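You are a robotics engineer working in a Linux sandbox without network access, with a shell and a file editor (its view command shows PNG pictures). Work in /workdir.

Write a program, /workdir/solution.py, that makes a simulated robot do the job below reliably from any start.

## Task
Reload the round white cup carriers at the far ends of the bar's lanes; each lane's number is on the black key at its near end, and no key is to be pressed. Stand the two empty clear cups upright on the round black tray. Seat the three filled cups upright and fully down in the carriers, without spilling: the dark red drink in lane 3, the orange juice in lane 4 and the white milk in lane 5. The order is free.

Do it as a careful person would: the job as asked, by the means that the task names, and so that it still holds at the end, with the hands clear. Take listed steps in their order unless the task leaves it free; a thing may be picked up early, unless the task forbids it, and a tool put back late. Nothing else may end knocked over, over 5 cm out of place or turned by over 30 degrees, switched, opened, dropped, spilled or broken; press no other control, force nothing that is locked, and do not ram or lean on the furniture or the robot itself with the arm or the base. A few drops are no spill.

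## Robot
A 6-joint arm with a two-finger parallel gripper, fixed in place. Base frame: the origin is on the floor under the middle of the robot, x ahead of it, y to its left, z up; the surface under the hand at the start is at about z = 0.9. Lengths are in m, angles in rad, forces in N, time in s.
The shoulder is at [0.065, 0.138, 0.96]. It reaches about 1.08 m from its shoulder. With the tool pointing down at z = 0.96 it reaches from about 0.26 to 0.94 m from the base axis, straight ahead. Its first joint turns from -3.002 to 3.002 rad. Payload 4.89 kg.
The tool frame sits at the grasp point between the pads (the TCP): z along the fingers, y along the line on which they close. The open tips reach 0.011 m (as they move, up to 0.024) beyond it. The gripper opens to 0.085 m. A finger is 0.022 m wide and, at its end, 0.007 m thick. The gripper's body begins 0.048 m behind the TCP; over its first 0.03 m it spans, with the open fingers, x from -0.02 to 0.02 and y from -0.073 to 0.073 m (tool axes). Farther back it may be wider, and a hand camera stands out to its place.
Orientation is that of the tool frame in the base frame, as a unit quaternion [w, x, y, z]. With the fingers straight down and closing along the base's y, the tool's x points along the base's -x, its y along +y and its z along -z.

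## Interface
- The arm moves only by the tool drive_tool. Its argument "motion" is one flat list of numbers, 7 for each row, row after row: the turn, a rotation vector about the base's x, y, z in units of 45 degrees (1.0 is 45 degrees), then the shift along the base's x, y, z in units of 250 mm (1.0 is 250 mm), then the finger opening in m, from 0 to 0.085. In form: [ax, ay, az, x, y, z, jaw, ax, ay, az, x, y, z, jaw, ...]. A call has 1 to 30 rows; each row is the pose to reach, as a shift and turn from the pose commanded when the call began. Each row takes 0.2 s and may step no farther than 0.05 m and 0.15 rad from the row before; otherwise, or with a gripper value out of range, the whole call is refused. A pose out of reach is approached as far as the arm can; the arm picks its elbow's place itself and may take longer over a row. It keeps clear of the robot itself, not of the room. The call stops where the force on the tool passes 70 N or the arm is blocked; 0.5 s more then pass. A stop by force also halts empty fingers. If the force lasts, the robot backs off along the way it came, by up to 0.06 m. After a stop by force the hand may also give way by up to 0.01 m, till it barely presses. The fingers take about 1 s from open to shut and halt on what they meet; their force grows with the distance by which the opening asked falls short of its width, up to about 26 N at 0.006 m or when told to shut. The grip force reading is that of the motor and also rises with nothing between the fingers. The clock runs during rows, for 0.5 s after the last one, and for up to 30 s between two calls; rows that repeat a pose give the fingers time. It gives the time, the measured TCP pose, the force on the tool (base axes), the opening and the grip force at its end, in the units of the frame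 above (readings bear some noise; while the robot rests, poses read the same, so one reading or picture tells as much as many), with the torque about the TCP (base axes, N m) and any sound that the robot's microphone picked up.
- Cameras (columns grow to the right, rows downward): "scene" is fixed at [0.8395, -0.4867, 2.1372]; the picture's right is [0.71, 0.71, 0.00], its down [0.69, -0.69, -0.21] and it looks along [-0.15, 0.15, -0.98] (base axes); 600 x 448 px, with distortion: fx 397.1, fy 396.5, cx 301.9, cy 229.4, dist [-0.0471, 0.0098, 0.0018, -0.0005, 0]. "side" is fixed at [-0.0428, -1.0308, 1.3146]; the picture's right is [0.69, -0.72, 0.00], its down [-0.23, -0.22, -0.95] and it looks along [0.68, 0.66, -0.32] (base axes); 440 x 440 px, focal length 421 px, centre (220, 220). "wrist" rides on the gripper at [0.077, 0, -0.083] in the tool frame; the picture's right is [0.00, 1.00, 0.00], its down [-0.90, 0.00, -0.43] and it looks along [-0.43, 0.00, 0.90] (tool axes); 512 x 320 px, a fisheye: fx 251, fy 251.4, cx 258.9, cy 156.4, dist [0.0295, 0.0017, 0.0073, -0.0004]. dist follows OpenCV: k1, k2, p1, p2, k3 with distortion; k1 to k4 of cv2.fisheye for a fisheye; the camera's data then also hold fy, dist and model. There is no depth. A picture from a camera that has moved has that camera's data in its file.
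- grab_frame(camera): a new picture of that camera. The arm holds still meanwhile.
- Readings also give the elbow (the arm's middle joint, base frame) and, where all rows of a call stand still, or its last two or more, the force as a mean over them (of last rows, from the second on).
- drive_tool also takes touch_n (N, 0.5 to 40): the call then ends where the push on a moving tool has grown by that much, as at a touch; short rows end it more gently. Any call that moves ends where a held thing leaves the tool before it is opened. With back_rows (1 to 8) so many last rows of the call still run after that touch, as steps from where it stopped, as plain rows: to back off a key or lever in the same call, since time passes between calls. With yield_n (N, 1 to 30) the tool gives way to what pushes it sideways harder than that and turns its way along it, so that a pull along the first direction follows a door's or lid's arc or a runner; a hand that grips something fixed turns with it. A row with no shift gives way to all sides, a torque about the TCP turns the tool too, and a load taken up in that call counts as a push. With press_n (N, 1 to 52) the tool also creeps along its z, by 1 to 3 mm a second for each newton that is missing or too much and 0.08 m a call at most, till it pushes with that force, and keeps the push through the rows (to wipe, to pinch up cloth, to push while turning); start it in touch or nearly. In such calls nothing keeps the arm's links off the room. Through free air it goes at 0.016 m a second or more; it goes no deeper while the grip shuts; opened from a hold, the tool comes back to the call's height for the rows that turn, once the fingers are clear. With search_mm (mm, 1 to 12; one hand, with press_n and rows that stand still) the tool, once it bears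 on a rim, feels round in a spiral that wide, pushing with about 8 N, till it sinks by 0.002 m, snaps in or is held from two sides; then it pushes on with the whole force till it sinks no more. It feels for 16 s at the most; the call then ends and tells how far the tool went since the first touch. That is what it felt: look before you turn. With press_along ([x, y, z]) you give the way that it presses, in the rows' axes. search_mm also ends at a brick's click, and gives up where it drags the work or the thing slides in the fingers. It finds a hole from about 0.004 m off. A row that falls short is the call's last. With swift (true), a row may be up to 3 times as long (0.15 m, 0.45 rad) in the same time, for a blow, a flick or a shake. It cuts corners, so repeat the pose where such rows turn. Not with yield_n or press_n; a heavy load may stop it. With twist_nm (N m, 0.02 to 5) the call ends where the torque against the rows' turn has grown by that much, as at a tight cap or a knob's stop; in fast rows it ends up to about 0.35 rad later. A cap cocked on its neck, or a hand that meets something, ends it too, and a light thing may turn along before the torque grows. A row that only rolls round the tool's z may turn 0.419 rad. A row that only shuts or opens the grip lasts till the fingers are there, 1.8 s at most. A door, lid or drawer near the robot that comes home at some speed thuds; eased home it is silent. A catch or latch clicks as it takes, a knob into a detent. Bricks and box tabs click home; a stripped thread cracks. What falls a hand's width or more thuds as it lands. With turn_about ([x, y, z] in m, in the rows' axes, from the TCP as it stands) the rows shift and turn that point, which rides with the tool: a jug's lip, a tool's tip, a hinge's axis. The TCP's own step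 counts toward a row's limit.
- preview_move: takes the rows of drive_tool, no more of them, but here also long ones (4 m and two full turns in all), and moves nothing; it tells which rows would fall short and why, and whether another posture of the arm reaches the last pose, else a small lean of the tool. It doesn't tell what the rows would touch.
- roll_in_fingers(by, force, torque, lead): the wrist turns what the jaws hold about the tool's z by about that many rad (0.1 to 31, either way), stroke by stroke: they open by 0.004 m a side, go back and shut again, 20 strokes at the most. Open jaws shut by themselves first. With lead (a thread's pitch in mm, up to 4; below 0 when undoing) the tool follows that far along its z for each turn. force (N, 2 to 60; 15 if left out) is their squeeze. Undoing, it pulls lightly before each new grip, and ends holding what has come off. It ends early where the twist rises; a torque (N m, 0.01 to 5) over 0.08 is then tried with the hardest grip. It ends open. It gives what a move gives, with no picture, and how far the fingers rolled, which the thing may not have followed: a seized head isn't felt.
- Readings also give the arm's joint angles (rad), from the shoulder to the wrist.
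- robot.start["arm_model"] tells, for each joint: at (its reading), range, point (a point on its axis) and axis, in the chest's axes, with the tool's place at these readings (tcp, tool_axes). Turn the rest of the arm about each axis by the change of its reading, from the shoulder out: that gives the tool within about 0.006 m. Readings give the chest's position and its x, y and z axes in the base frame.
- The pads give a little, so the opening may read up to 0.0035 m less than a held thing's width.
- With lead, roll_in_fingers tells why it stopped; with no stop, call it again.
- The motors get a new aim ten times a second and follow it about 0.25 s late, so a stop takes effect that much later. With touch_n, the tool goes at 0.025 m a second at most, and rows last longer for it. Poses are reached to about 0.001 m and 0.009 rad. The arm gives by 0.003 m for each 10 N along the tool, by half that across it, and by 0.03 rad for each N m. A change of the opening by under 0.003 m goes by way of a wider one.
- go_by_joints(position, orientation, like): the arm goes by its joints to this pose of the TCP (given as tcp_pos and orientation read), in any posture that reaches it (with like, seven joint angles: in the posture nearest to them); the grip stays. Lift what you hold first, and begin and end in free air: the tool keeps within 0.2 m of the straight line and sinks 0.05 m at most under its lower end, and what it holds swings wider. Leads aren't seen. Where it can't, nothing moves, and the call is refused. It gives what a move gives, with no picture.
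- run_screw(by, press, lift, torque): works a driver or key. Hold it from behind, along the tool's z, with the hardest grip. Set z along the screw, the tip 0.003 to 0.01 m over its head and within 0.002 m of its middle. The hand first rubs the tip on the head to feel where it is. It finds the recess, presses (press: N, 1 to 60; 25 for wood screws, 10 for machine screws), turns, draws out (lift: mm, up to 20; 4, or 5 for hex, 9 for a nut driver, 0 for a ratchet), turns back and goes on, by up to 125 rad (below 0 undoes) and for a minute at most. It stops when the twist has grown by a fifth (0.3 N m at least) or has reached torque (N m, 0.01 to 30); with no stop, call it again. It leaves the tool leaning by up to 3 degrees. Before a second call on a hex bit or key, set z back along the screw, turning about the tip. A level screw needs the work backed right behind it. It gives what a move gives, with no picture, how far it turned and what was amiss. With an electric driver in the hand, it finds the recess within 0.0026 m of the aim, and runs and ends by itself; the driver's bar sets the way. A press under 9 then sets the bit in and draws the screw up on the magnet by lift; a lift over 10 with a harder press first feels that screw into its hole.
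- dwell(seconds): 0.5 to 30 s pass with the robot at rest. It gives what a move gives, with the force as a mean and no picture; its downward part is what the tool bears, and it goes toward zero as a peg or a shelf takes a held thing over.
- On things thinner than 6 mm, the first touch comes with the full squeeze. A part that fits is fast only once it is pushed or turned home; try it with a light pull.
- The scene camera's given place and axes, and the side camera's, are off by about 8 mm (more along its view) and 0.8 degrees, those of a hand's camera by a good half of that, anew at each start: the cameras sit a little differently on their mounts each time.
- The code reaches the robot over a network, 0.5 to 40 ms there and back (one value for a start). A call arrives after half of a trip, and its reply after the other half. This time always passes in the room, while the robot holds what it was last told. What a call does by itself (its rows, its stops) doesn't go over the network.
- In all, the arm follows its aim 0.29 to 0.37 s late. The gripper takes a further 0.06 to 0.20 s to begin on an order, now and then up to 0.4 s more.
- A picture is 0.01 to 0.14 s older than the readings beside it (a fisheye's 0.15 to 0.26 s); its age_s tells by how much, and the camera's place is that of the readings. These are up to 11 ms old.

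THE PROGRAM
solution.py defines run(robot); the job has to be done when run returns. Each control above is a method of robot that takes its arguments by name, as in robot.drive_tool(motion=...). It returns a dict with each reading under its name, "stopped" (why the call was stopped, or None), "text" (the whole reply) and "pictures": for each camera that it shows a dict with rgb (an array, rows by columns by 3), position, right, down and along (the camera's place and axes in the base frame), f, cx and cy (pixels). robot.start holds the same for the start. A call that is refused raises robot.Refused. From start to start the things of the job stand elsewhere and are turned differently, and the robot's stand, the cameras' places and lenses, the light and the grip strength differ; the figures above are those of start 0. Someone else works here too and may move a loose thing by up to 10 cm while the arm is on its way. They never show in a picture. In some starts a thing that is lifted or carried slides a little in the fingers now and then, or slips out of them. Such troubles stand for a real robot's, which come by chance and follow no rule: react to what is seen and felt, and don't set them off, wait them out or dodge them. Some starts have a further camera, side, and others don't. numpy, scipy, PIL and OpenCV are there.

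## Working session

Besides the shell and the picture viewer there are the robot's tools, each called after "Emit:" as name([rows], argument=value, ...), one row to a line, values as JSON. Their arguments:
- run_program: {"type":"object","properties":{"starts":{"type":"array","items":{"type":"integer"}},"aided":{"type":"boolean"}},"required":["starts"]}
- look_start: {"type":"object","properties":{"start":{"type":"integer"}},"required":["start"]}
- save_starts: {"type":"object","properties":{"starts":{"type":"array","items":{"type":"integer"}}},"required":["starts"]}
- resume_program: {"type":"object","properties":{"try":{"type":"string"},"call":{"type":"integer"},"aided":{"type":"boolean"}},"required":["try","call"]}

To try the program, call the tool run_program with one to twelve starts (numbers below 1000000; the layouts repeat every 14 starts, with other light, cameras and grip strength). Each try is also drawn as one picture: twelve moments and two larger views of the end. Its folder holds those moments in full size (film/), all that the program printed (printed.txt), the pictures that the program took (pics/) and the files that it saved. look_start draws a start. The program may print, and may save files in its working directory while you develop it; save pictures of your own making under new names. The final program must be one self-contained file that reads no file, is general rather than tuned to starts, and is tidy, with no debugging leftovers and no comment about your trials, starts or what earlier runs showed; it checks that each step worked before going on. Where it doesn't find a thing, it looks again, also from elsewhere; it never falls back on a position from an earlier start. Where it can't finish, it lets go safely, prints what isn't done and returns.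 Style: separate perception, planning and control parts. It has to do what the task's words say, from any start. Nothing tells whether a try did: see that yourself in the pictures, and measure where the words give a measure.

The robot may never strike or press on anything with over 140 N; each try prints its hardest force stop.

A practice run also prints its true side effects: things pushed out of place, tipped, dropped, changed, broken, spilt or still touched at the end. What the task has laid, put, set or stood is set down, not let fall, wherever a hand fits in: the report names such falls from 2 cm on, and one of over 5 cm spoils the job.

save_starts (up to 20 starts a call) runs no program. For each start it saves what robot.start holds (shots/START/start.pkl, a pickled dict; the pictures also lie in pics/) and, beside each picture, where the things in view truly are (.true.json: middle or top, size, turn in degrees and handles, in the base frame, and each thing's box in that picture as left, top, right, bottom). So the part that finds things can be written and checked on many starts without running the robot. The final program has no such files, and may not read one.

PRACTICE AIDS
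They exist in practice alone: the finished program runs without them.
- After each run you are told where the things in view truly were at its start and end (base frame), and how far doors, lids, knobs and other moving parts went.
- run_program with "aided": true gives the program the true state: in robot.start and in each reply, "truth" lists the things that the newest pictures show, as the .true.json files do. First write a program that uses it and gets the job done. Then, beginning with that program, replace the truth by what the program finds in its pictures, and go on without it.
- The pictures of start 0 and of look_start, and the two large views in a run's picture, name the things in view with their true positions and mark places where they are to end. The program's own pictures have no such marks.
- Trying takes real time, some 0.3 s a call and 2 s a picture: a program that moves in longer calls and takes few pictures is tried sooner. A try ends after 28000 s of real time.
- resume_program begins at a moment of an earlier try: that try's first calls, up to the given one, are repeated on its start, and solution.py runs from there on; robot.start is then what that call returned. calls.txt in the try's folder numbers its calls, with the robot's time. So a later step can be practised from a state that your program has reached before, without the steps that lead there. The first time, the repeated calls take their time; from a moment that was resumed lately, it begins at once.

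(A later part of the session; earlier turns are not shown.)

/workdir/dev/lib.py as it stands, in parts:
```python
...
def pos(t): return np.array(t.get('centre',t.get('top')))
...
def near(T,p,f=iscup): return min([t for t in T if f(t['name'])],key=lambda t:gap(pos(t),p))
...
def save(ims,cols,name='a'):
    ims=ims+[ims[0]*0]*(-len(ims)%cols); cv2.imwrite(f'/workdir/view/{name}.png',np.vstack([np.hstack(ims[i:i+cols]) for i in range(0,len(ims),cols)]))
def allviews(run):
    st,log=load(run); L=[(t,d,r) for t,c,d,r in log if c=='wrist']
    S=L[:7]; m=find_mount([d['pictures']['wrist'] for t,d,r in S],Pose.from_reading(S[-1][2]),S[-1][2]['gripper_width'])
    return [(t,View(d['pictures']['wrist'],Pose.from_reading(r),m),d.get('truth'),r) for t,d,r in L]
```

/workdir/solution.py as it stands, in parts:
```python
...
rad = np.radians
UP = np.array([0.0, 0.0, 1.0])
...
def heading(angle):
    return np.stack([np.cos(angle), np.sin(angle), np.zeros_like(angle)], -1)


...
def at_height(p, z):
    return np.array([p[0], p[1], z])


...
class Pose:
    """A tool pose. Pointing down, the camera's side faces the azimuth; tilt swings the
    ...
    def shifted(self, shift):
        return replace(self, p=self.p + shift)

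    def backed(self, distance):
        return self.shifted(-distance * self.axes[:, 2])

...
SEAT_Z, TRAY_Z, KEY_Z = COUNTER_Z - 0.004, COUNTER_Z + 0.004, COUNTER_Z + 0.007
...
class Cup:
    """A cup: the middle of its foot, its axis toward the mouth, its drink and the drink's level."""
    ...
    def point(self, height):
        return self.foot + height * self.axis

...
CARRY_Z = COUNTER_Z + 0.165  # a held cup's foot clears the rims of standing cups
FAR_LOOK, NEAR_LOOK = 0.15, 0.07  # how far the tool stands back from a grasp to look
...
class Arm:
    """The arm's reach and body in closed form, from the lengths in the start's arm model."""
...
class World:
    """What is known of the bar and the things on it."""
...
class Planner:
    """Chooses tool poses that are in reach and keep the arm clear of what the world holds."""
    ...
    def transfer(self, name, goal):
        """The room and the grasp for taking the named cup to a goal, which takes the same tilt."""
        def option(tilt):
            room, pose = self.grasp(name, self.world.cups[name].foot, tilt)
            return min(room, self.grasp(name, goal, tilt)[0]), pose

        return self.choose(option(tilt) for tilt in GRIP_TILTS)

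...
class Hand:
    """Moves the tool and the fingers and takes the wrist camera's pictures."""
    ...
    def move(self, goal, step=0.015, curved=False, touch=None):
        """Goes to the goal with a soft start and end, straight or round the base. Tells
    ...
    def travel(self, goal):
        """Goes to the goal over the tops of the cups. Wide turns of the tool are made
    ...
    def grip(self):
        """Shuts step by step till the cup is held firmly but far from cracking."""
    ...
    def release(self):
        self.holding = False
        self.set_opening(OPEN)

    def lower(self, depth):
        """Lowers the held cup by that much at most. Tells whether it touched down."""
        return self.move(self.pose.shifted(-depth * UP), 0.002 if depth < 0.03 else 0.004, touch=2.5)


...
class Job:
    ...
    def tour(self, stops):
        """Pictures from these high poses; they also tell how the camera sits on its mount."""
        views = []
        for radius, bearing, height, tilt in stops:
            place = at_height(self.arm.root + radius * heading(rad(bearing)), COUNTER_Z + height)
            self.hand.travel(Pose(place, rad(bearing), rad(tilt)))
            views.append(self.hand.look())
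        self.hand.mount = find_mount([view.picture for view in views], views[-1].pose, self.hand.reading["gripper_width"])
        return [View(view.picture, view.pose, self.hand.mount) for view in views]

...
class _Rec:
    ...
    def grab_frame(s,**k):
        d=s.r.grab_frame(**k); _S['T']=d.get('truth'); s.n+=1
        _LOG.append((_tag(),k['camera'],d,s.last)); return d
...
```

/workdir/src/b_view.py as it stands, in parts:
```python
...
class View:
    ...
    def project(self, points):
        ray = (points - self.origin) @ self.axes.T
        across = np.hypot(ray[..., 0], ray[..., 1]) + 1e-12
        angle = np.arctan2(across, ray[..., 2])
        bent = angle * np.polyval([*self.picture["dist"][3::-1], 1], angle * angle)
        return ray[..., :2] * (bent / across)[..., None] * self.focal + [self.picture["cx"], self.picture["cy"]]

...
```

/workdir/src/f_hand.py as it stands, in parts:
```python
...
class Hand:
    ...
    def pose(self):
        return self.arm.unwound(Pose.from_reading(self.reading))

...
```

Emit:
run_program(starts=[0,8,4], aided=true)

```text
start 0: the program ran to its end; ended at 448 s after 213 calls; force stops 0; side effects: none; picture: runs/013_start0/film.png
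truly, at the start (base frame, m): plastic cup middle [1.005, 0.12, 0.937], turned -90.0 degrees; round tray middle [0.431, -0.535, 0.912], turned 89.0 degrees; plastic cup middle [1.012, -0.15, 0.937], turned -90.0 degrees; cup of red drink middle [0.711, -0.558, 0.941], turned -163.0 degrees; third lane cup seat top [0.995, 0.376, 0.896], turned -90.0 degrees; plastic cup middle [0.802, -0.671, 0.941], turned -85.0 degrees; fourth lane cup seat top [1.005, 0.12, 0.896], turned -90.0 degrees; plastic cup middle [0.872, -0.5, 0.941], turned 60.0 degrees; fifth lane cup seat top [1.012, -0.15, 0.896], turned -90.0 degrees; fourth lane key middle [0.345, 0.055, 0.904], slid to -0.0 (shut 0.0, open 0.003); third lane key middle [0.345, 0.339, 0.904], slid to -0.0 (shut 0.0, open 0.003)
truly, at the end (base frame, m): plastic cup middle [0.372, -0.554, 0.945], turned -158.0 degrees; round tray middle [0.431, -0.535, 0.912], turned 89.0 degrees; plastic cup middle [0.455, -0.465, 0.945], turned -137.0 degrees; cup of red drink middle [0.995, 0.378, 0.937], turned -101.0 degrees; third lane cup seat top [0.995, 0.376, 0.896], turned -90.0 degrees; plastic cup middle [1.003, 0.12, 0.937], turned -36.0 degrees; fourth lane cup seat top [1.005, 0.12, 0.896], turned -90.0 degrees; plastic cup middle [1.015, -0.151, 0.937], turned 88.0 degrees; fifth lane cup seat top [1.012, -0.15, 0.896], turned -90.0 degrees; fifth lane key middle [0.345, -0.235, 0.904], slid to -0.0 (shut 0.0, open 0.003); bar power switch middle [0.308, -0.51, 0.756], turned to 90.0 degrees (shut 0.0, open 90.0)
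truly, parts that move: fourth lane key slides from 0 (shut) to 3 (open) mm: -0 at the start, -0 to -0 on the way, -0 at the end; third lane key slides from 0 (shut) to 3 (open) mm: -0 at the start, -0 to -0 on the way, -0 at the end; second lane key slides from 0 (shut) to 3 (open) mm: -0 at the start, -0 to -0 on the way, -0 at the end; third cup carrier slides from 0 (shut) to 591 (open) mm: 0 at the start, 0 to 0 on the way, 0 at the end; fourth cup carrier slides from 0 (shut) to 599 (open) mm: 0 at the start, 0 to 0 on the way, 0 at the end; fifth cup carrier slides from 0 (shut) to 605 (open) mm: 0 at the start, 0 to 0 on the way, 0 at the end; fifth lane key slides from 0 (shut) to 3 (open) mm: -0 at the start, -0 to -0 on the way, -0 at the end; bar power switch turns from 0 (shut) to 90 (open) degrees: 90 at the start, 90 to 90 on the way, 90 at the end
All cups are in place.

start 8: the program ran to its end; ended at 465 s after 233 calls; force stops 0; side effects: none; picture: runs/013_start8/film.png
truly, at the start (base frame, m): plastic cup middle [1.005, 0.07, 0.937], turned -90.0 degrees; round tray middle [0.463, -0.819, 0.912], turned -103.0 degrees; plastic cup middle [1.012, -0.2, 0.937], turned -90.0 degrees; cup of red drink middle [0.56, -0.457, 0.941], turned -81.0 degrees; third lane cup seat top [0.995, 0.326, 0.896], turned -90.0 degrees; plastic cup middle [0.865, -0.539, 0.941], turned 94.0 degrees; fourth lane cup seat top [1.005, 0.07, 0.896], turned -90.0 degrees; plastic cup middle [0.95, -0.427, 0.941], turned 39.0 degrees; fifth lane cup seat top [1.012, -0.2, 0.896], turned -90.0 degrees; fourth lane key middle [0.345, 0.005, 0.904], slid to -0.0 (shut 0.0, open 0.003); fifth lane key middle [0.345, -0.285, 0.904], slid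 to -0.0 (shut 0.0, open 0.003)
truly, at the end (base frame, m): plastic cup middle [0.527, -0.78, 0.945], turned -155.0 degrees; round tray middle [0.463, -0.819, 0.912], turned -103.0 degrees; plastic cup middle [0.394, -0.822, 0.945], turned -138.0 degrees; cup of red drink middle [0.994, 0.325, 0.937], turned -16.0 degrees; third lane cup seat top [0.995, 0.326, 0.896], turned -90.0 degrees; plastic cup middle [1.004, 0.07, 0.937], turned 130.0 degrees; fourth lane cup seat top [1.005, 0.07, 0.896], turned -90.0 degrees; plastic cup middle [1.011, -0.2, 0.937], turned 53.0 degrees; fifth lane cup seat top [1.012, -0.2, 0.896], turned -90.0 degrees
truly, parts that move: fourth lane key slides from 0 (shut) to 3 (open) mm: -0 at the start, -0 to -0 on the way, -0 at the end; fifth lane key slides from 0 (shut) to 3 (open) mm: -0 at the start, -0 to -0 on the way, -0 at the end; third lane key slides from 0 (shut) to 3 (open) mm: -0 at the start, -0 to -0 on the way, -0 at the end; second lane key slides from 0 (shut) to 3 (open) mm: -0 at the start, -0 to -0 on the way, -0 at the end; third cup carrier slides from 0 (shut) to 591 (open) mm: 0 at the start, 0 to 0 on the way, 0 at the end; fourth cup carrier slides from 0 (shut) to 599 (open) mm: 0 at the start, 0 to 0 on the way, 0 at the end; fifth cup carrier slides from 0 (shut) to 605 (open) mm: 0 at the start, 0 to 0 on the way, 0 at the end; second cup carrier slides from 0 (shut) to 609 (open) mm: 0 at the start, 0 to 0 on the way, 0 at the end
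All cups are in place.

start 4: the program ran to its end; ended at 858 s after 417 calls; force stops 0; side effects: cup spare tipped; spilled 16 ml or g; cup spare was dropped, not set down; something was spilt; picture: runs/013_start4/film.png
truly, at the start (base frame, m): plastic cup middle [1.005, 0.22, 0.937], turned -90.0 degrees; round tray middle [0.49, -0.573, 0.912], turned 77.0 degrees; plastic cup middle [1.012, -0.05, 0.937], turned -90.0 degrees; cup of red drink middle [0.553, -0.277, 0.941], turned 33.0 degrees; third lane cup seat top [0.995, 0.476, 0.896], turned -90.0 degrees; plastic cup middle [0.912, -0.528, 0.941], turned 16.0 degrees; fourth lane cup seat top [1.005, 0.22, 0.896], turned -90.0 degrees; plastic cup middle [0.943, -0.409, 0.941], turned 14.0 degrees; fifth lane cup seat top [1.012, -0.05, 0.896], turned -90.0 degrees; fourth lane key middle [0.345, 0.155, 0.904], slid to -0.0 (shut 0.0, open 0.003); fifth lane key middle [0.345, -0.135, 0.904], slid to -0.0 (shut 0.0, open 0.003)
truly, at the end (base frame, m): plastic cup middle [0.429, -0.593, 0.945], turned -155.0 degrees; round tray middle [0.49, -0.573, 0.912], turned 77.0 degrees; plastic cup middle [0.782, -0.282, 0.931], turned -103.0 degrees; cup of red drink middle [0.989, 0.475, 0.945], turned 76.0 degrees; third lane cup seat top [0.995, 0.476, 0.896], turned -90.0 degrees; plastic cup middle [1.003, 0.22, 0.937], turned 58.0 degrees; fourth lane cup seat top [1.005, 0.22, 0.896], turned -90.0 degrees; plastic cup middle [1.011, -0.048, 0.937], turned 40.0 degrees; fifth lane cup seat top [1.012, -0.05, 0.896], turned -90.0 degrees; bar power switch middle [0.308, -0.41, 0.756], turned to 90.0 degrees (shut 0.0, open 90.0); fifth lane key middle [0.345, -0.135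, 0.904], slid to -0.0 (shut 0.0, open 0.003)
truly, parts that move: fourth lane key slides from 0 (shut) to 3 (open) mm: -0 at the start, -0 to -0 on the way, -0 at the end; fifth lane key slides from 0 (shut) to 3 (open) mm: -0 at the start, -0 to -0 on the way, -0 at the end; third lane key slides from 0 (shut) to 3 (open) mm: -0 at the start, -0 to -0 on the way, -0 at the end; third cup carrier slides from 0 (shut) to 591 (open) mm: 0 at the start, 0 to 0.4 on the way, 0.4 at the end; fourth cup carrier slides from 0 (shut) to 599 (open) mm: 0 at the start, 0 to 0 on the way, 0 at the end; fifth cup carrier slides from 0 (shut) to 605 (open) mm: 0 at the start, 0 to 0 on the way, 0 at the end; bar power switch turns from 0 (shut) to 90 (open) degrees: 90 at the start, 90 to 90 on the way, 90 at the end; second lane key slides from 0 (shut) to 3 (open) mm: -0 at the start, -0 to -0 on the way, -0 at the end
first empty cup: a cup slipped out of the fingers
solution.py:416: RuntimeWarning: invalid value encountered in scalar divide
  view.dbg = (red, blue, (high - low) / middle, max(tops))
solution.py:419: RuntimeWarning: invalid value encountered in scalar divide
  elif red - (high - low) / middle > 0.63 and max(tops) > 0.2:
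red drink: it was not found again
Not done: first empty cup, red drink
```

```bash
cd /workdir; tail -1 runs/013_start0/trace.txt; cut -c1-210 runs/013_start4/trace.txt | sed -n 8,135p
```

```text
448.3 71 END real 806 cpu 52
66.8 11 note_cups [0.34] None [ 1.011  -0.0502  0.8967] lean 0.0 err [-1.  -0.2  0.7] true tilt 0
74.9 12 fit_carrier find_carrier [1.0042 0.22   0.896 ] 0.61
74.9 12 note_cups [0.23] None [1.0052 0.2197 0.8953] lean 0.0 err [ 0.2 -0.3 -0.7] true tilt 0
82.7 13 fit_carrier find_carrier [0.9939 0.4762 0.896 ] 0.71
82.7 13 note_cups [0.18] 
100.4 14 note_cups [0.49, 0.07] orange juice [ 0.9133 -0.5278  0.8993] lean 0.0 err [ 1.3  0.2 -0.7] true tilt 0
102.8 15 note_cups [0.54, 0.12] milk [ 0.9426 -0.4088  0.9005] lean 0.0 err [-0.4  0.2  0.5] true tilt 0
106.9 16 note_cups [0.39] red drink [ 0.5529 -0.277   0.8995] lean 0.0 err [-0.1  0.  -0.5] true tilt 0
118.3 17 fit_carrier check_goal [0.9939 0.4764 0.896 ] 0.74
118.3 17 check_goal None [0.9938 0.4771 0.8953] lean 0.0 err [-11.2 257.1  -0.7] true tilt 0 s 0.05
131.3 18 spot_again [0.37, 0.37, 0.08, 0.07] red drink [ 0.553  -0.2765  0.8993] lean 0.0 err [ 0.   0.5 -0.7] true tilt 0
134.6 19 close_in red drink [ 0.5533 -0.2774  0.9012] lean 0.0 err [ 0.3 -0.4  1.2] true tilt 0 s 0.44
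138.8 20 close_in red drink [ 0.5533 -0.2781  0.9005] lean 0.0 err [ 0.3 -1.1  0.5] true tilt 0 s 0.61
155.3 21 cup_in_hand red drink [0.9755 0.4679 1.0092] lean 1.6 err [2.7 2.2 2.2] true tilt 9 s 0.56 F 7.0
158.6 22 cup_in_hand red drink [0.9874 0.471  0.9298] lean 1.8 err [3.3 1.5 1.8] true tilt 10 s 0.52 F 6.6
161.0 23 cup_in_hand red drink [0.9861 0.4735 0.9124] lean 2.4 err [4.  3.2 1.3] true tilt 11 s 0.61 F 7.0
171.8 26 let_go red drink [1.0063 0.4723 0.9027] lean 7.1 err [10.4  1.6 -0.6] true tilt 23 s 0.28
179.2 27 spot_again [0.23, 0.24, 0.03, 0.13, 0.05] red drink [1.0103 0.4751 0.9018] lean 7.1 err [14.4  4.4 -1.5] true tilt 23
182.6 28 close_in red drink [1.0127 0.4801 0.9014] lean 7.8 err [15.1  5.9 -2. ] true tilt 23 s 0.32
187.3 29 close_in red drink [1.0107 0.4788 0.9017] lean 8.3 err [12.8  4.1 -1.7] true tilt 23 s 0.38
197.2 30 cup_in_hand red drink [0.9864 0.4689 0.932 ] lean 1.9 err [11.6  3.  -3. ] true tilt 31 s 0.36 F 7.5
199.7 31 cup_in_hand red drink [0.9785 0.4701 0.9177] lean 0.5 err [ 5.9 -0.9  2.7] true tilt 31 s 0.40 F 7.3
210.4 34 let_go red drink [1.0055 0.4774 0.9019] lean 5.3 err [12.9  1.2 -2.3] true tilt 29 s 0.26
224.6 35 find_tray check_tray [ 0.49  -0.57   0.904]
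230.2 36 spot_again [0.29, 0.29, 0.14, 0.05, 0.04] None [ 1.0099 -0.0496  0.899 ] lean 0.0 err [-2.1  0.4  3. ] true tilt 0
233.5 37 close_in None [ 1.0118 -0.0498  0.8965] lean 0.0 err [-0.2  0.2  0.5] true tilt 0 s 0.35
237.6 38 close_in None [ 1.0114 -0.0507  0.8965] lean 0.0 err [-0.6 -0.7  0.5] true tilt 0 s 0.51
252.7 38 STOP call 119 stopped in row 13: the held thing left the tool; t [] [0.8134, -0.3759, 1.0651] [0.8, -0.3, -0.2] 0.0
256.7 39 lying [0.34, 0.34, 0.12, 0.15, 0.11, 0.31, 0.12, 0.11] ('None [ 0.8114 -0.3111  0.9295] lean 85.2 err [-0.6 -1.3  2. ] true tilt 84', 137)
273.6 40 right_cup None [ 0.8117 -0.3118  0.9255] lean 83.7 err [ 0.1 -1.7 -1. ] true tilt 84 s 0.28
276.2 41 close_in None [ 0.8125 -0.3122  0.9263] lean 84.8 err [ 0.9 -2.1 -1. ] true tilt 84 s 0.25
280.5 42 close_in None [ 0.8138 -0.315   0.925 ] lean 83.0 err [ 4.1 -3.2 -1. ] true tilt 84 s 0.20
289.2 43 right_cup None [ 0.8126 -0.3127  0.925 ] lean 83.7 err [ 1.1 -2.7 -1.5] true tilt 84 s 0.32
291.7 44 close_in None [ 0.8127 -0.3131  0.9253] lean 84.1 err [ 1.3 -2.8 -1.5] true tilt 84 s 0.28
295.8 45 close_in None [ 0.8147 -0.3174  0.9243] lean 83.4 err [ 6.1 -4.5 -2. ] true tilt 84 s 0.20
304.5 46 right_cup None [ 0.8124 -0.3131  0.925 ] lean 83.7 err [ 0.9 -3.  -1.5] true tilt 84 s 0.32
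306.9 47 close_in None [ 0.8125 -0.3126  0.926 ] lean 84.5 err [ 1.1 -2.3 -1. ] true tilt 84 s 0.28
311.0 48 close_in None [ 0.8151 -0.3153  0.9255] lean 83.8 err [ 5.2 -3.6 -1. ] true tilt 84 s 0.21
319.8 49 right_cup None [ 0.8128 -0.3129  0.925 ] lean 83.7 err [ 1.3 -2.8 -1.5] true tilt 84 s 0.32
322.3 50 close_in None [ 0.8125 -0.3129  0.9255] lean 84.1 err [ 1.1 -2.7 -1.2] true tilt 84 s 0.28
326.4 51 close_in None [ 0.816  -0.3158  0.9248] lean 83.4 err [ 6.3 -4.  -1.5] true tilt 84 s 0.19
335.3 52 right_cup None [ 0.8126 -0.3124  0.9255] lean 84.1 err [ 0.9 -2.5 -1.2] true tilt 84 s 0.33
337.7 53 close_in None [ 0.8129 -0.3126  0.9258] lean 84.5 err [ 1.3 -2.5 -1.2] true tilt 84 s 0.29
341.8 54 close_in None [ 0.8117 -0.3169  0.9246] lean 82.7 err [ 3.5 -3.8 -1.2] true tilt 84 s 0.19
350.5 55 right_cup None [ 0.813  -0.3129  0.9248] lean 83.7 err [ 1.5 -2.8 -1.7] true tilt 84 s 0.32
353.0 56 close_in None [ 0.8123 -0.3129  0.9255] lean 84.1 err [ 0.9 -2.7 -1.2] true tilt 84 s 0.26
357.1 57 close_in None [ 0.816  -0.3134  0.925 ] lean 82.7 err [ 4.8 -3.  -0.8] true tilt 84 s 0.20
366.3 58 right_cup None [ 0.8125 -0.3128  0.9258] lean 84.5 err [ 0.9 -2.7 -1.2] true tilt 84 s 0.32
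368.7 59 close_in None [ 0.8125 -0.3129  0.9258] lean 84.5 err [ 1.1 -2.7 -1.2] true tilt 84 s 0.26
372.9 60 close_in None [ 0.8157 -0.3158  0.925 ] lean 83.4 err [ 6.  -4.  -1.2] true tilt 84 s 0.22
382.0 61 right_cup None [ 0.8128 -0.3127  0.925 ] lean 83.7 err [ 1.3 -2.7 -1.5] true tilt 84 s 0.33
384.5 62 close_in None [ 0.8121 -0.3118  0.9258] lean 84.5 err [ 0.5 -1.7 -1.2] true tilt 84 s 0.25
388.6 63 close_in None [ 0.8145 -0.3141  0.9255] lean 82.7 err [ 4.5 -2.7 -0.2] true tilt 84 s 0.19
397.5 64 right_cup None [ 0.8126 -0.3127  0.9253] lean 84.1 err [ 1.1 -2.7 -1.5] true tilt 84 s 0.34
399.9 65 close_in None [ 0.8125 -0.3126  0.9258] lean 84.5 err [ 1.1 -2.3 -1.2] true tilt 84 s 0.28
404.1 66 close_in None [ 0.8139 -0.3142  0.9238] lean 81.6 err [ 3.7 -3.  -1.2] true tilt 84 s 0.19
422.5 67 fit_carrier check_goal [ 1.0114 -0.0496  0.896 ] 0.76
422.5 67 check_goal None [ 1.0082 -0.0487  0.896 ] lean 0.0 err [   3.2 -268.7    0. ] true tilt 0 s 0.04
428.1 68 spot_again [0.53, 0.53, 0.47] milk [ 0.9424 -0.4084  0.9011] lean 0.0 err [-0.6  0.6  1.1] true tilt 0 | orange juice [ 0.9129 -0.5287  0.897 ] lean 0.0 err [ 0.9 -0.7 -3. ] true tilt 0
431.3 69 close_in milk [ 0.9431 -0.4094  0.9002] lean 0.0 err [ 0.1 -0.4  0.2] true tilt 0 s 0.49
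435.5 70 close_in milk [ 0.943  -0.4099  0.9007] lean 0.0 err [ 0.  -0.9  0.7] true tilt 0 s 0.63
450.3 71 cup_in_hand milk [ 1.0137 -0.0521  1.0068] lean 1.5 err [ 0.1 -1.1  0.8] true tilt 0 s 0.59 F 11.7
453.4 72 cup_in_hand milk [ 1.007  -0.0495  0.9305] lean 2.1 err [-0.5 -1.   0.5] true tilt 1 s 0.57 F 11.8
455.9 73 cup_in_hand milk [ 1.0136 -0.0477  0.912 ] lean 2.5 err [ 0.3 -0.9 -0. ] true tilt 3 s 0.62 F 11.2
468.2 76 let_go milk [ 1.0107 -0.0511  0.8965] lean 2.9 err [-0.3 -1.   0.5] true tilt 0 s 0.46
477.1 77 find_tray check_tray [ 0.495 -0.57   0.904]
485.3 78 spot_again [0.23, 0.23, 0.07, 0.1, 0.09] None [1.0035 0.2197 0.8983] lean 0.0 err [-1.5 -0.3  2.3] true tilt 0
488.6 79 close_in None [1.0047 0.2198 0.896 ] lean 0.0 err [-0.3 -0.2 -0. ] true tilt 0 s 0.22
492.6 80 close_in None [1.0048 0.2193 0.8965] lean 0.0 err [-0.2 -0.7  0.5] true tilt 0 s 0.42
514.5 81 cup_in_hand None [ 0.4313 -0.5953  1.0057] lean 3.6 err [ 0.2 -1.  -1.4] true tilt 3 s 0.86 F 11.1
514.5 81 find_tray check_tray [ 0.5   -0.565  0.904]
517.5 82 cup_in_hand None [ 0.429  -0.5938  0.939 ] lean 0.4 err [-0.3 -0.8 -1. ] true tilt 1 s 0.88 F 11.0
519.9 83 cup_in_hand None [ 0.4289 -0.5938  0.9211] lean 0.4 err [-0.4 -0.8 -0.9] true tilt 1 s 0.89 F 11.0
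531.6 86 let_go None [ 0.4294 -0.5927  0.9021] lean 0.8 err [ 0.4 -0.3 -1.9] true tilt 0 s 0.99
546.0 87 fit_carrier check_goal [1.0039 0.2204 0.896 ] 0.76
546.0 87 check_goal None [1.0016 0.2201 0.8945] lean 0.0 err [  12.6 -254.9   -9.5] true tilt 29 s 0.06
553.5 88 spot_again [0.49, 0.49] orange juice [ 0.9132 -0.528   0.8991] lean 0.0 err [ 1.2 -0.  -0.9] true tilt 0
556.6 89 close_in orange juice [ 0.9121 -0.5284  0.9005] lean 0.0 err [ 0.1 -0.4  0.5] true tilt 0 s 0.51
560.8 90 close_in orange juice [ 0.9122 -0.5288  0.9002] lean 0.0 err [ 0.2 -0.8  0.2] true tilt 0 s 0.57
576.9 91 cup_in_hand orange juice [1.0045 0.222  1.0083] lean 0.2 err [0.5 0.1 1.3] true tilt 2 s 0.59 F 9.9
580.1 92 cup_in_hand orange juice [1.0043 0.217  0.9298] lean 3.0 err [-0.3 -0.9  0.7] true tilt 2 s 0.60 F 10.7
582.6 93 cup_in_hand orange juice [1.0038 0.223  0.9119] lean 2.2 err [ 0.9 -0.6 -0.1] true tilt 2 s 0.52 F 9.5
594.6 96 let_go orange juice [1.0024 0.2204 0.8962] lean 1.3 err [ 0.2 -0.2  0.2] true tilt 0 s 0.32
600.9 97 spot_again [0.17, 0.16, 0.04, 0.05, 0.06] None [0.994  0.4758 0.8948] lean 0.0 err [ 5.   0.8 -9.2] true tilt 29
604.8 98 spot_again [0.27, 0.27, 0.06, 0.09, 0.1] orange juice [1.0032 0.2206 0.8962] lean 0.0 err [0.2 0.6 0.2] true tilt 0
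608.2 99 spot_again [0.35, 0.35, 0.13, 0.05, 0.06] milk [ 1.0108 -0.0466  0.8965] lean 0.0 err [-0.2  1.4  0.5] true tilt 0
614.9 100 find_tray check_tray [ 0.49  -0.565  0.904]
614.9 100 spot_again [1.04, 1.01, 0.07, 0.05, 0.17] None [ 0.4295 -0.5928  0.9029] lean 0.0 err [ 0.5  0.2 -1.1] true tilt 0
627.5 101 spot_again [0.14, 0.08, 0.04, 0.15, 0.02] None [0.9935 0.4716 0.8975] lean 0.0 err [ 4.5 -3.4 -6.5] true tilt 29
630.1 102 spot_again [0.19, 0.18, 0.23, 0.12, 0.04] milk [0.9905 0.6445 0.9002] lean 0.0 err [  1.5 169.5  -3.8] true tilt 29 | None [0.9953 0.4756 0.8942] lean 0.0 err [ 6.3  0.6 -9.8] true tilt 29
633.0 103 spot_again [0.21, 0.17, 0.22, 0.19] None [0.937  0.4408 0.8996] lean 0.0 err [-52.  -34.2  -4.4] true tilt 29 | None [0.9924 0.4698 0.8966] lean 0.0 err [ 3.4 -5.2 -7.4] true tilt 29
636.0 104 spot_again [0.17, 0.13, 0.11, 0.07, 0.02] None [0.9921 0.4763 0.8956] lean 0.0 err [ 3.1  1.3 -8.4] true tilt 29
639.4 105 spot_again [0.18, 0.11, 0.03, 0.18] None [1.002  0.2212 0.8967] lean 0.0 err [-1.   1.2  0.7] true tilt 0
642.6 106 spot_again [0.01, 0.12, 0.15, 0.09] 
646.2 107 spot_again [0.0, 0.05, 0.09, 0.05, 0.04] 
650.8 108 spot_again [0.33, 0.11, 0.12, 0.04] orange juice [1.0035 0.2209 0.8982] lean 0.0 err [0.5 0.9 2.2] true tilt 0
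654.8 109 spot_again [0.27, 0.27, 0.09, 0.08, 0.1] orange juice [1.0045 0.2212 0.8939] lean 0.0 err [ 1.5  1.2 -2.1] true tilt 0
658.4 110 spot_again [0.34, 0.34, 0.12, 0.1, 0.04] milk [ 1.0107 -0.0467  0.8965] lean 0.0 err [-0.3  1.3  0.5] true tilt 0
664.9 111 find_tray check_tray [ 0.49  -0.565  0.904]
664.9 111 spot_again [0.98, 1.0, 0.08, 0.06, 0.15] None [ 0.4294 -0.5925  0.9025] lean 0.0 err [ 0.4  0.5 -1.5] true tilt 0
692.8 118 find_mount tour [ 0.0068 -0.0025  0.0069 -0.0044]
702.6 119 note_cups [0.1, 0.2, 0.08, 0.02] 
705.5 120 note_cups [0.08, 0.06] 
716.8 121 note_cups [0.8, 0.08, 0.1, 0.05] None [ 0.4296 -0.5936  0.9008] lean 0.0 err [ 0.6 -0.6 -3.2] true tilt 0
719.6 122 note_cups [0.09, 0.04, 0.06] 
725.9 123 note_cups [0.35, 0.08, 0.02] orange juice [1.0032 0.2209 0.8956] lean 0.0 err [ 0.2  0.9 -0.4] true tilt 0
730.9 124 note_cups [0.53] milk [ 1.0095 -0.0481  0.8977] lean 0.0 err [-1.5 -0.1  1.7] true tilt 0
737.7 125 note_cups [0.26] orange juice [1.0008 0.2201 0.8988] lean 0.0 err [-2.2  0.1  2.8] true tilt 0
744.9 126 note_cups [0.22] None [0.9941 0.4746 0.8953] lean 0.0 err [ 5.1 -0.4 -8.7] true tilt 29
777.5 135 find_mount tour [ 0.0066 -0.0026  0.0074 -0.0032]
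796.6 136 note_cups [0.2, 0.03] 
802.0 137 note_cups [0.03, 0.05, 0.02] 
807.3 138 note_cups [0.91, 0.1, 0.07, 0.05] None [ 0.4301 -0.5932  0.9008] lean 0.0 err [ 1.1 -0.2 -3.2] true tilt 0
817.6 139 note_cups [0.09, 0.04] 
828.4 140 note_cups [0.55] milk [ 1.0098 -0.0476  0.8972] lean 0.0 err [-1.2  0.4  1.2] true tilt 0
835.2 141 note_cups [0.23] orange juice [1.0032 0.2209 0.896 ] lean 0.0 err [0.2 0.9 0. ] true tilt 0
842.5 142 note_cups [0.2] None [0.9971 0.4715 0.8943] lean 0.0 err [ 8.1 -3.5 -9.7] true tilt 29
848.1 143 spot_again [0.31, 0.31, 0.06, 0.02, 0.07] orange juice [1.0044 0.222  0.8939] lean 0.0 err [ 1.4  2.  -2.1] true tilt 0
851.6 144 spot_again [0.39, 0.39, 0.13, 0.03, 0.07] milk [ 1.0114 -0.0465  0.8949] lean 0.0 err [ 0.4  1.5 -1.1] true tilt 0
858.2 145 find_tray check_tray [ 0.49  -0.565  0.904]
858.2 145 spot_again [1.05, 1.05, 0.09, 0.04, 0.17] None [ 0.4301 -0.5927  0.9017] lean 0.0 err [ 1.1  0.3 -2.3] true tilt 0
858.2 145 END real 1841 cpu 99
```

```bash
cd /workdir && sed -n 34,75p runs/013_start4/moves.txt | cut -c1-200; cd dev; cat > t20.py <<'E'
from lib import *
A=allviews('013_start4'); ims=[]
for i in (19,20,21,22,23,24,25,26):
    tag,v,T,r=A[i]; t=near(T,v.pose.p,lambda n:'red' in n); print(i,tag,t)
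    c=v.project(pos(t)+[0,0,.02]); k=1.9 if i<24 else 2.6
    M=np.array([[k,0,220-k*c[0]],[0,k,220-k*c[1]]]); ims.append(cv2.warpAffine(v.picture['rgb'][:,:,::-1],M,(440,440),flags=cv2.INTER_CUBIC))
save(ims,4)
E
python3 t20.py
```

```text
50 116.2 check_goal/view_of/travel/move 19 [0.9555, 0.4448, 1.0658] [39. 42.  0.] jaw 0.085 0.0853 0.0 [-0.2, -0.2, -0.1] 
51 118.3 check_goal/view_of/travel/move 7 [0.9547, 0.4451, 1.01] [39. 42. -0.] jaw 0.085 0.0853 0.1 [0.1, 0.1, -0.5] 
53 120.5 pick_upright/travel/move 7 [0.9548, 0.4442, 1.0643] [39. 42. -0.] jaw 0.085 0.0853 0.1 [-0.2, -0.8, 0.1] 
54 125.0 pick_upright/travel/move 19 [0.786, -0.0369, 1.0641] [11. 44.  0.] jaw 0.085 0.0853 0.0 [-0.2, 0.1, -0.2] 
55 129.6 pick_upright/travel/move 19 [0.4482, -0.2439, 1.0643] [-17.  46.  -0.] jaw 0.085 0.0853 0.0 [-0.1, -0.2, -0.1] 
56 131.3 pick_upright/travel/move 5 [0.4474, -0.2444, 1.0627] [-17.  46.  -0.] jaw 0.085 0.0853 0.1 [0.7, 0.4, 0.7] 
58 134.6 pick_upright/close_in/move 10 [0.5014, -0.2607, 1.007] [-17.  46.  -0.] jaw 0.085 0.0853 0.1 [-0.1, 0.1, 0.2] 
60 138.8 pick_upright/close_in/move 9 [0.5507, -0.276, 0.958] [-18.  46.   0.] jaw 0.085 0.0853 0.1 [0.1, 0.8, -0.1] 
62 140.6 pick_upright/close_in/grip/set_opening 3 [0.5506, -0.276, 0.9579] [-18.  46.   0.] jaw 0.0734 0.0734 0.8 [-0.2, 0.0, -0.5] 
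63 142.1 pick_upright/close_in/grip/set_opening 3 [0.5505, -0.276, 0.9583] [-18.  46.   0.] jaw 0.0702 0.0715 7.8 [0.9, 0.7, 1.6] 
64 144.2 set_down/move 7 [0.551, -0.2763, 0.9774] [-18.  46.   0.] jaw 0.0702 0.0715 7.5 [1.0, -0.5, -2.6] 
65 146.8 set_down/travel/move 9 [0.5507, -0.2764, 1.0658] [-18.  46.   0.] jaw 0.0702 0.0715 7.3 [-0.8, 0.7, -2.6] 
66 151.1 set_down/travel/move 18 [0.8537, -0.016, 1.064] [11. 46.  0.] jaw 0.0702 0.0715 7.0 [0.8, -0.6, -2.3] 
67 155.3 set_down/travel/move 18 [0.9727, 0.4667, 1.0672] [39. 46. -0.] jaw 0.0702 0.0715 7.0 [-0.1, -0.1, -1.0] 
69 158.6 set_down/move 10 [0.984, 0.4715, 0.9882] [39. 44.  0.] jaw 0.0702 0.0715 6.6 [-0.2, -0.2, -2.9] 
71 161.0 set_down/move 6 [0.9827, 0.4715, 0.9705] [39. 44.  1.] jaw 0.0702 0.0715 7.0 [-0.5, -0.5, -2.0] 
73 163.5 set_down/move 6 [0.9923, 0.4761, 0.9658] [33. 41.  1.] jaw 0.0702 0.0715 6.8 [-0.6, 0.4, -2.2] 
74 165.1 set_down/lower/move 17 [0.9927, 0.476, 0.9634] [33. 41.  1.] jaw 0.0702 0.0715 7.1 [0.7, 0.5, 0.0] stopped in row 6: the force on the tool changed by
75 166.6 set_down/let_go/release/set_opening 3 [0.9927, 0.476, 0.9634] [33. 41.  1.] jaw 0.085 0.0853 0.1 [0.2, 0.4, 1.3] 
77 169.1 set_down/let_go/move 9 [0.9542, 0.4498, 1.016] [33. 41.  1.] jaw 0.085 0.0853 0.2 [0.0, 0.0, 0.1] 
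79 171.8 set_down/let_go/move 10 [0.9112, 0.4196, 1.0755] [33. 41.  1.] jaw 0.085 0.0853 0.1 [0.7, -0.3, 0.4] 
81 177.5 pick_upright/travel/move 7 [0.9135, 0.3988, 1.065] [39. 50. -0.] jaw 0.085 0.0853 0.1 [-0.2, 0.7, 0.3] 
82 179.2 pick_upright/travel/move 5 [0.9142, 0.3993, 1.0571] [39. 50. -0.] jaw 0.085 0.0853 0.1 [-0.1, 0.6, 0.1] 
84 182.6 pick_upright/close_in/move 10 [0.9612, 0.4448, 1.0052] [39. 50. -0.] jaw 0.085 0.0853 0.1 [0.7, -0.9, -0.8] 
86 187.3 pick_upright/close_in/move 9 [1.0018, 0.4778, 0.9586] [39. 50. -0.] jaw 0.085 0.0853 0.1 [0.1, -0.1, 0.4] 
88 189.8 pick_upright/close_in/move 5 [0.9997, 0.4761, 0.9596] [38. 50.  0.] jaw 0.085 0.0853 0.0 [0.9, -0.3, 0.5] 
89 191.4 pick_upright/close_in/grip/set_opening 3 [0.9996, 0.4761, 0.9597] [38. 50.  0.] jaw 0.0734 0.0737 1.4 [-0.5, 0.1, 0.0] 
90 193.2 pick_upright/close_in/grip/set_opening 3 [0.9996, 0.476, 0.96] [38. 50.  0.] jaw 0.0702 0.0719 7.7 [0.6, 0.0, 1.6] 
91 195.3 set_down/move 7 [0.9999, 0.4761, 0.979] [38. 50.  0.] jaw 0.0702 0.0719 7.4 [0.8, -0.5, -1.7] 
92 197.2 set_down/move 6 [0.9835, 0.4693, 0.9905] [39. 43.  4.] jaw 0.0702 0.0719 7.5 [0.6, 0.2, -2.0] 
94 199.7 set_down/move 6 [0.9823, 0.4721, 0.9703] [33. 43.  6.] jaw 0.0702 0.0719 7.3 [0.1, -1.3, -2.1] 
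96 202.1 set_down/move 6 [0.9971, 0.4779, 0.9611] [33. 44.  6.] jaw 0.0702 0.0719 6.9 [0.1, -0.3, -0.3] 
97 203.5 set_down/lower/move 17 [0.9972, 0.4776, 0.9608] [33. 44.  6.] jaw 0.0702 0.0719 7.4 [0.6, -0.5, 0.6] stopped in row 4: the force on the tool changed by
98 205.2 set_down/let_go/release/set_opening 3 [0.9972, 0.4776, 0.9608] [33. 44.  6.] jaw 0.085 0.0851 0.1 [0.2, 0.6, -0.3] 
100 207.7 set_down/let_go/move 9 [0.959, 0.4469, 1.011] [33. 44.  6.] jaw 0.085 0.0851 0.0 [0.0, 0.1, 0.7] 
102 210.4 set_down/let_go/move 10 [0.9165, 0.4112, 1.0686] [33. 44.  6.] jaw 0.085 0.0851 0.2 [0.0, 0.2, -0.7] 
104 219.5 check_goal/view_of/travel/move 22 [0.8032, -0.1946, 1.0857] [-4. 43.  3.] jaw 0.085 0.0851 0.1 [-0.4, 0.0, 0.1] 
105 224.6 check_goal/view_of/travel/move 22 [0.3963, -0.482, 1.109] [-40.  42.  -0.] jaw 0.085 0.0851 0.1 [0.0, 0.3, 0.6] 
107 230.2 pick_upright/travel/move 24 [0.9088, -0.0662, 1.067] [ 9. 42.  0.] jaw 0.085 0.0851 0.1 [0.1, -0.4, -0.3] 
109 233.5 pick_upright/close_in/move 10 [0.9613, -0.0575, 1.0053] [ 9. 42. -0.] jaw 0.085 0.0851 0.0 [0.9, 0.6, -0.2] 
111 237.6 pick_upright/close_in/move 9 [1.0087, -0.0493, 0.9536] [ 9. 42. -0.] jaw 0.085 0.0851 0.2 [-0.1, 0.1, -0.2] 
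113 239.4 pick_upright/close_in/move 5 [1.0084, -0.0522, 0.9539] [ 9. 42.  0.] jaw 0.085 0.0851 0.1 [-0.2, -0.8, 0.1] 
19 pick_upright/close_in {'name': 'cup of red drink', 'centre': [0.553, -0.277, 0.941], 'size': [0.077, 0.075, 0.082], 'yaw': 33.0, 'tilt': 0, 'foot_top_z': [0.9, 0.982]}
20 set_down/cup_in_hand {'name': 'cup of red drink', 'centre': [0.972, 0.465, 1.048], 'size': [0.077, 0.075, 0.082], 'yaw': 89.0, 'tilt': 9, 'foot_top_z': [1.0, 1.097]}
21 set_down/cup_in_hand {'name': 'cup of red drink', 'centre': [0.983, 0.47, 0.969], 'size': [0.077, 0.075, 0.082], 'yaw': 89.0, 'tilt': 10, 'foot_top_z': [0.919, 1.019]}
22 set_down/cup_in_hand {'name': 'cup of red drink', 'centre': [0.981, 0.469, 0.952], 'size': [0.077, 0.075, 0.082], 'yaw': 90.0, 'tilt': 11, 'foot_top_z': [0.902, 1.002]}
23 set_down/let_go {'name': 'cup of red drink', 'centre': [0.992, 0.474, 0.944], 'size': [0.077, 0.075, 0.082], 'yaw': 73.0, 'tilt': 23, 'foot_top_z': [0.885, 1.003]}
24 set_down/let_go {'name': 'cup of red drink', 'centre': [0.992, 0.474, 0.944], 'size': [0.077, 0.075, 0.082], 'yaw': 73.0, 'tilt': 23, 'foot_top_z': [0.885, 1.003]}
25 set_down/let_go {'name': 'cup of red drink', 'centre': [0.992, 0.474, 0.944], 'size': [0.077, 0.075, 0.082], 'yaw': 73.0, 'tilt': 23, 'foot_top_z': [0.885, 1.003]}
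26 pick_upright {'name': 'cup of red drink', 'centre': [0.992, 0.474, 0.944], 'size': [0.077, 0.075, 0.082], 'yaw': 73.0, 'tilt': 23, 'foot_top_z': [0.885, 1.003]}
```

View /workdir/view/a.png

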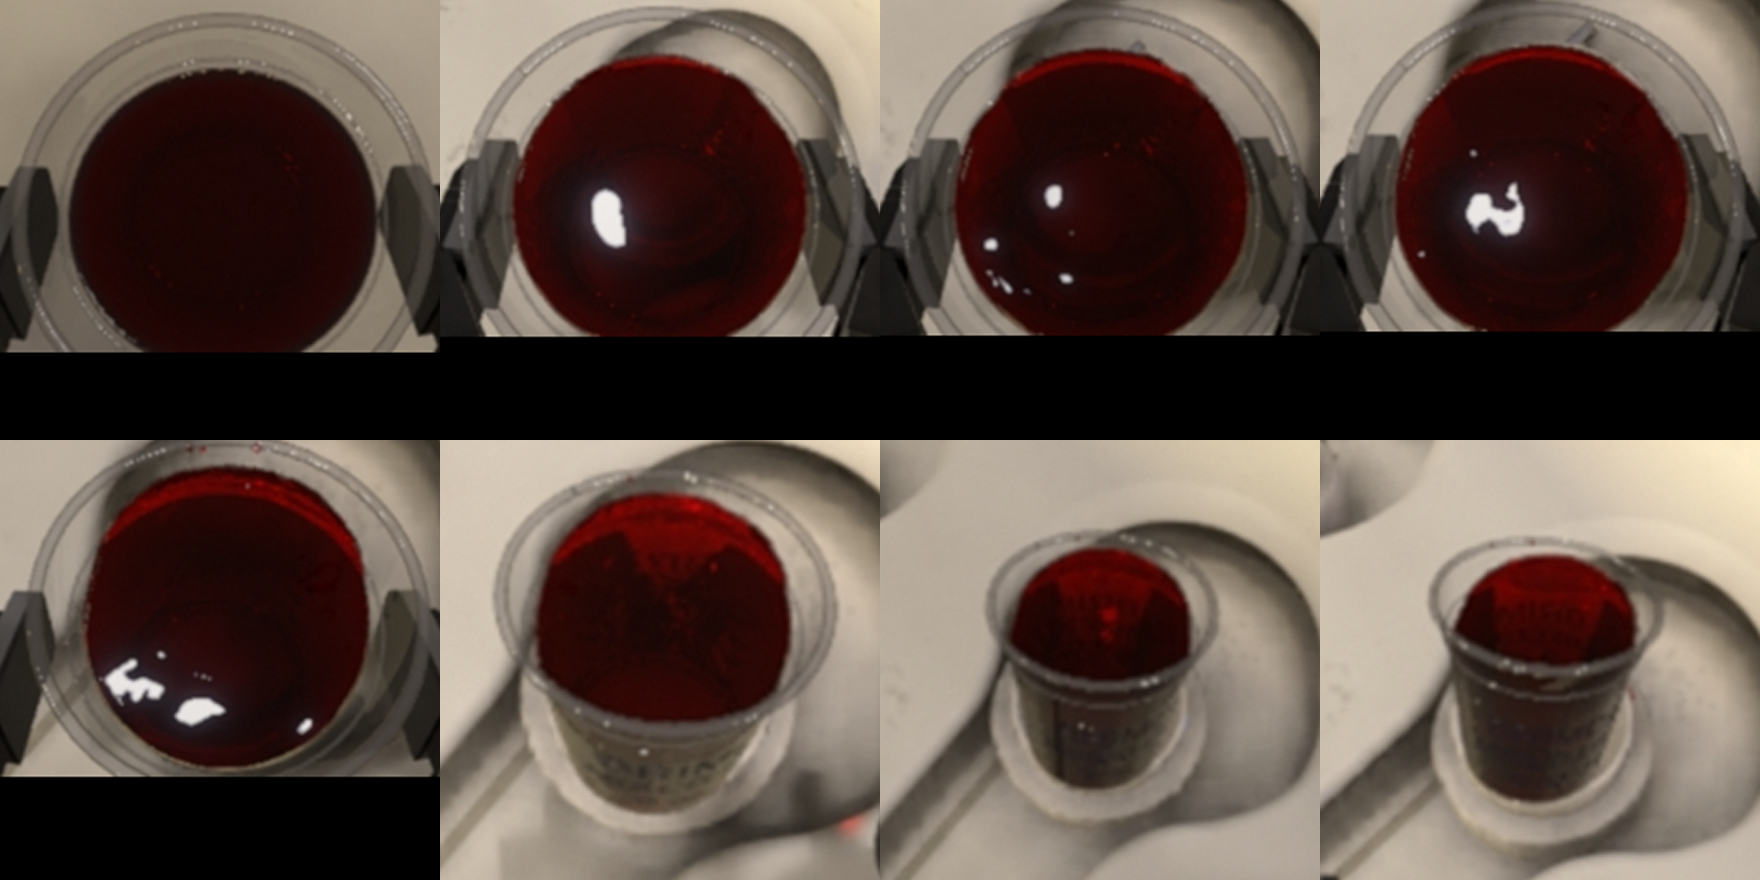

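```bash
cd /workdir && cat > dev/exp1.py <<'E'


import pickle
def _pos(t): return np.array(t.get('centre',t.get('top')))
def run(robot):
    np.set_printoptions(precision=1,suppress=True)
    arm=Arm(robot.start); hand=Hand(robot,arm); LOG=[]; T={}
    out=open('exp.txt','w')
    def pic(tag):
        d=robot.grab_frame(camera='wrist'); LOG.append((tag,'wrist',d,hand.reading)); return d['truth']
    def cups(tr): return [t for t in tr if t['name'] in('plastic cup','cup of red drink')]
    def rep(tag):
        t=min(cups(pic(tag)),key=lambda t:np.linalg.norm(_pos(t)-hand.pose.p)); p=hand.pose; d=_pos(t)-p.p; f=heading(p.azimuth)
        print(tag,hand.reading['time'],np.array([d@f,d@np.cross(UP,f),d[2]])*1e3,'tilt',t['tilt'],'w',hand.reading['gripper_width'],hand.squeeze,file=out,flush=True); return t
    C=[_pos(t) for t in cups(robot.start['truth'])]
    filled=[c for c in C if c[2]>.939]; empt=[c for c in C if c[2]<.939]
    tray=[_pos(t) for t in robot.start['truth'] if 'tray' in t['name']][0]
    world=World(); world.tray=at_height(tray,TRAY_Z); world.cups={i:Cup(c-.041*UP) for i,c in enumerate(C)}; plan=Planner(arm,world)
    pic('s0')
    G=[(.072,0),(.068,-.003),(.072,0),(.076,.002)]
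    try:
        for k,i in enumerate([i for i,c in enumerate(C) if c[2]<.939][:1]+[i for i,c in enumerate(C) if c[2]>.939]):
            h,b=G[k]; cup=world.cups[i]; g=plan.transfer(i,cup.foot)[1]
            g=Pose(cup.point(h)-b*heading(g.azimuth),g.azimuth,g.tilt); tag='%d_h%g_b%g_'%(k,h*1e3,b*1e3)
            hand.travel(g.backed(NEAR_LOOK)); pic(tag+'near'); hand.move(g,.012); rep(tag+'in'); hand.grip(); rep(tag+'grip')
            try:
                hand.move(g.shifted(.02*UP),.01)
                for j,(r,a) in enumerate([(.8,15),(.7,-50),(.85,5)]):
                    hand.travel(Pose(at_height(arm.root+r*heading(rad(a)),CARRY_Z+.015),rad(a+12),g.tilt)); rep(tag+'leg%d'%j)
                hand.travel(g.shifted(.03*UP)); t=rep(tag+'back')
                hand.move(hand.pose.shifted(at_height(cup.foot-_pos(t),-.012))); hand.lower(.035); rep(tag+'down')
            except Dropped as e: print(tag,e,hand.reading['time'],hand.pose.p*1e3,file=out,flush=True)
            hand.release(); hand.move(hand.pose.backed(NEAR_LOOK)); rep(tag+'after')
    finally: pickle.dump((robot.start,LOG),open('log.pkl','wb'))
E
cat src/[a-f]*.py dev/exp1.py > solution.py
```

```text
(no output)
```

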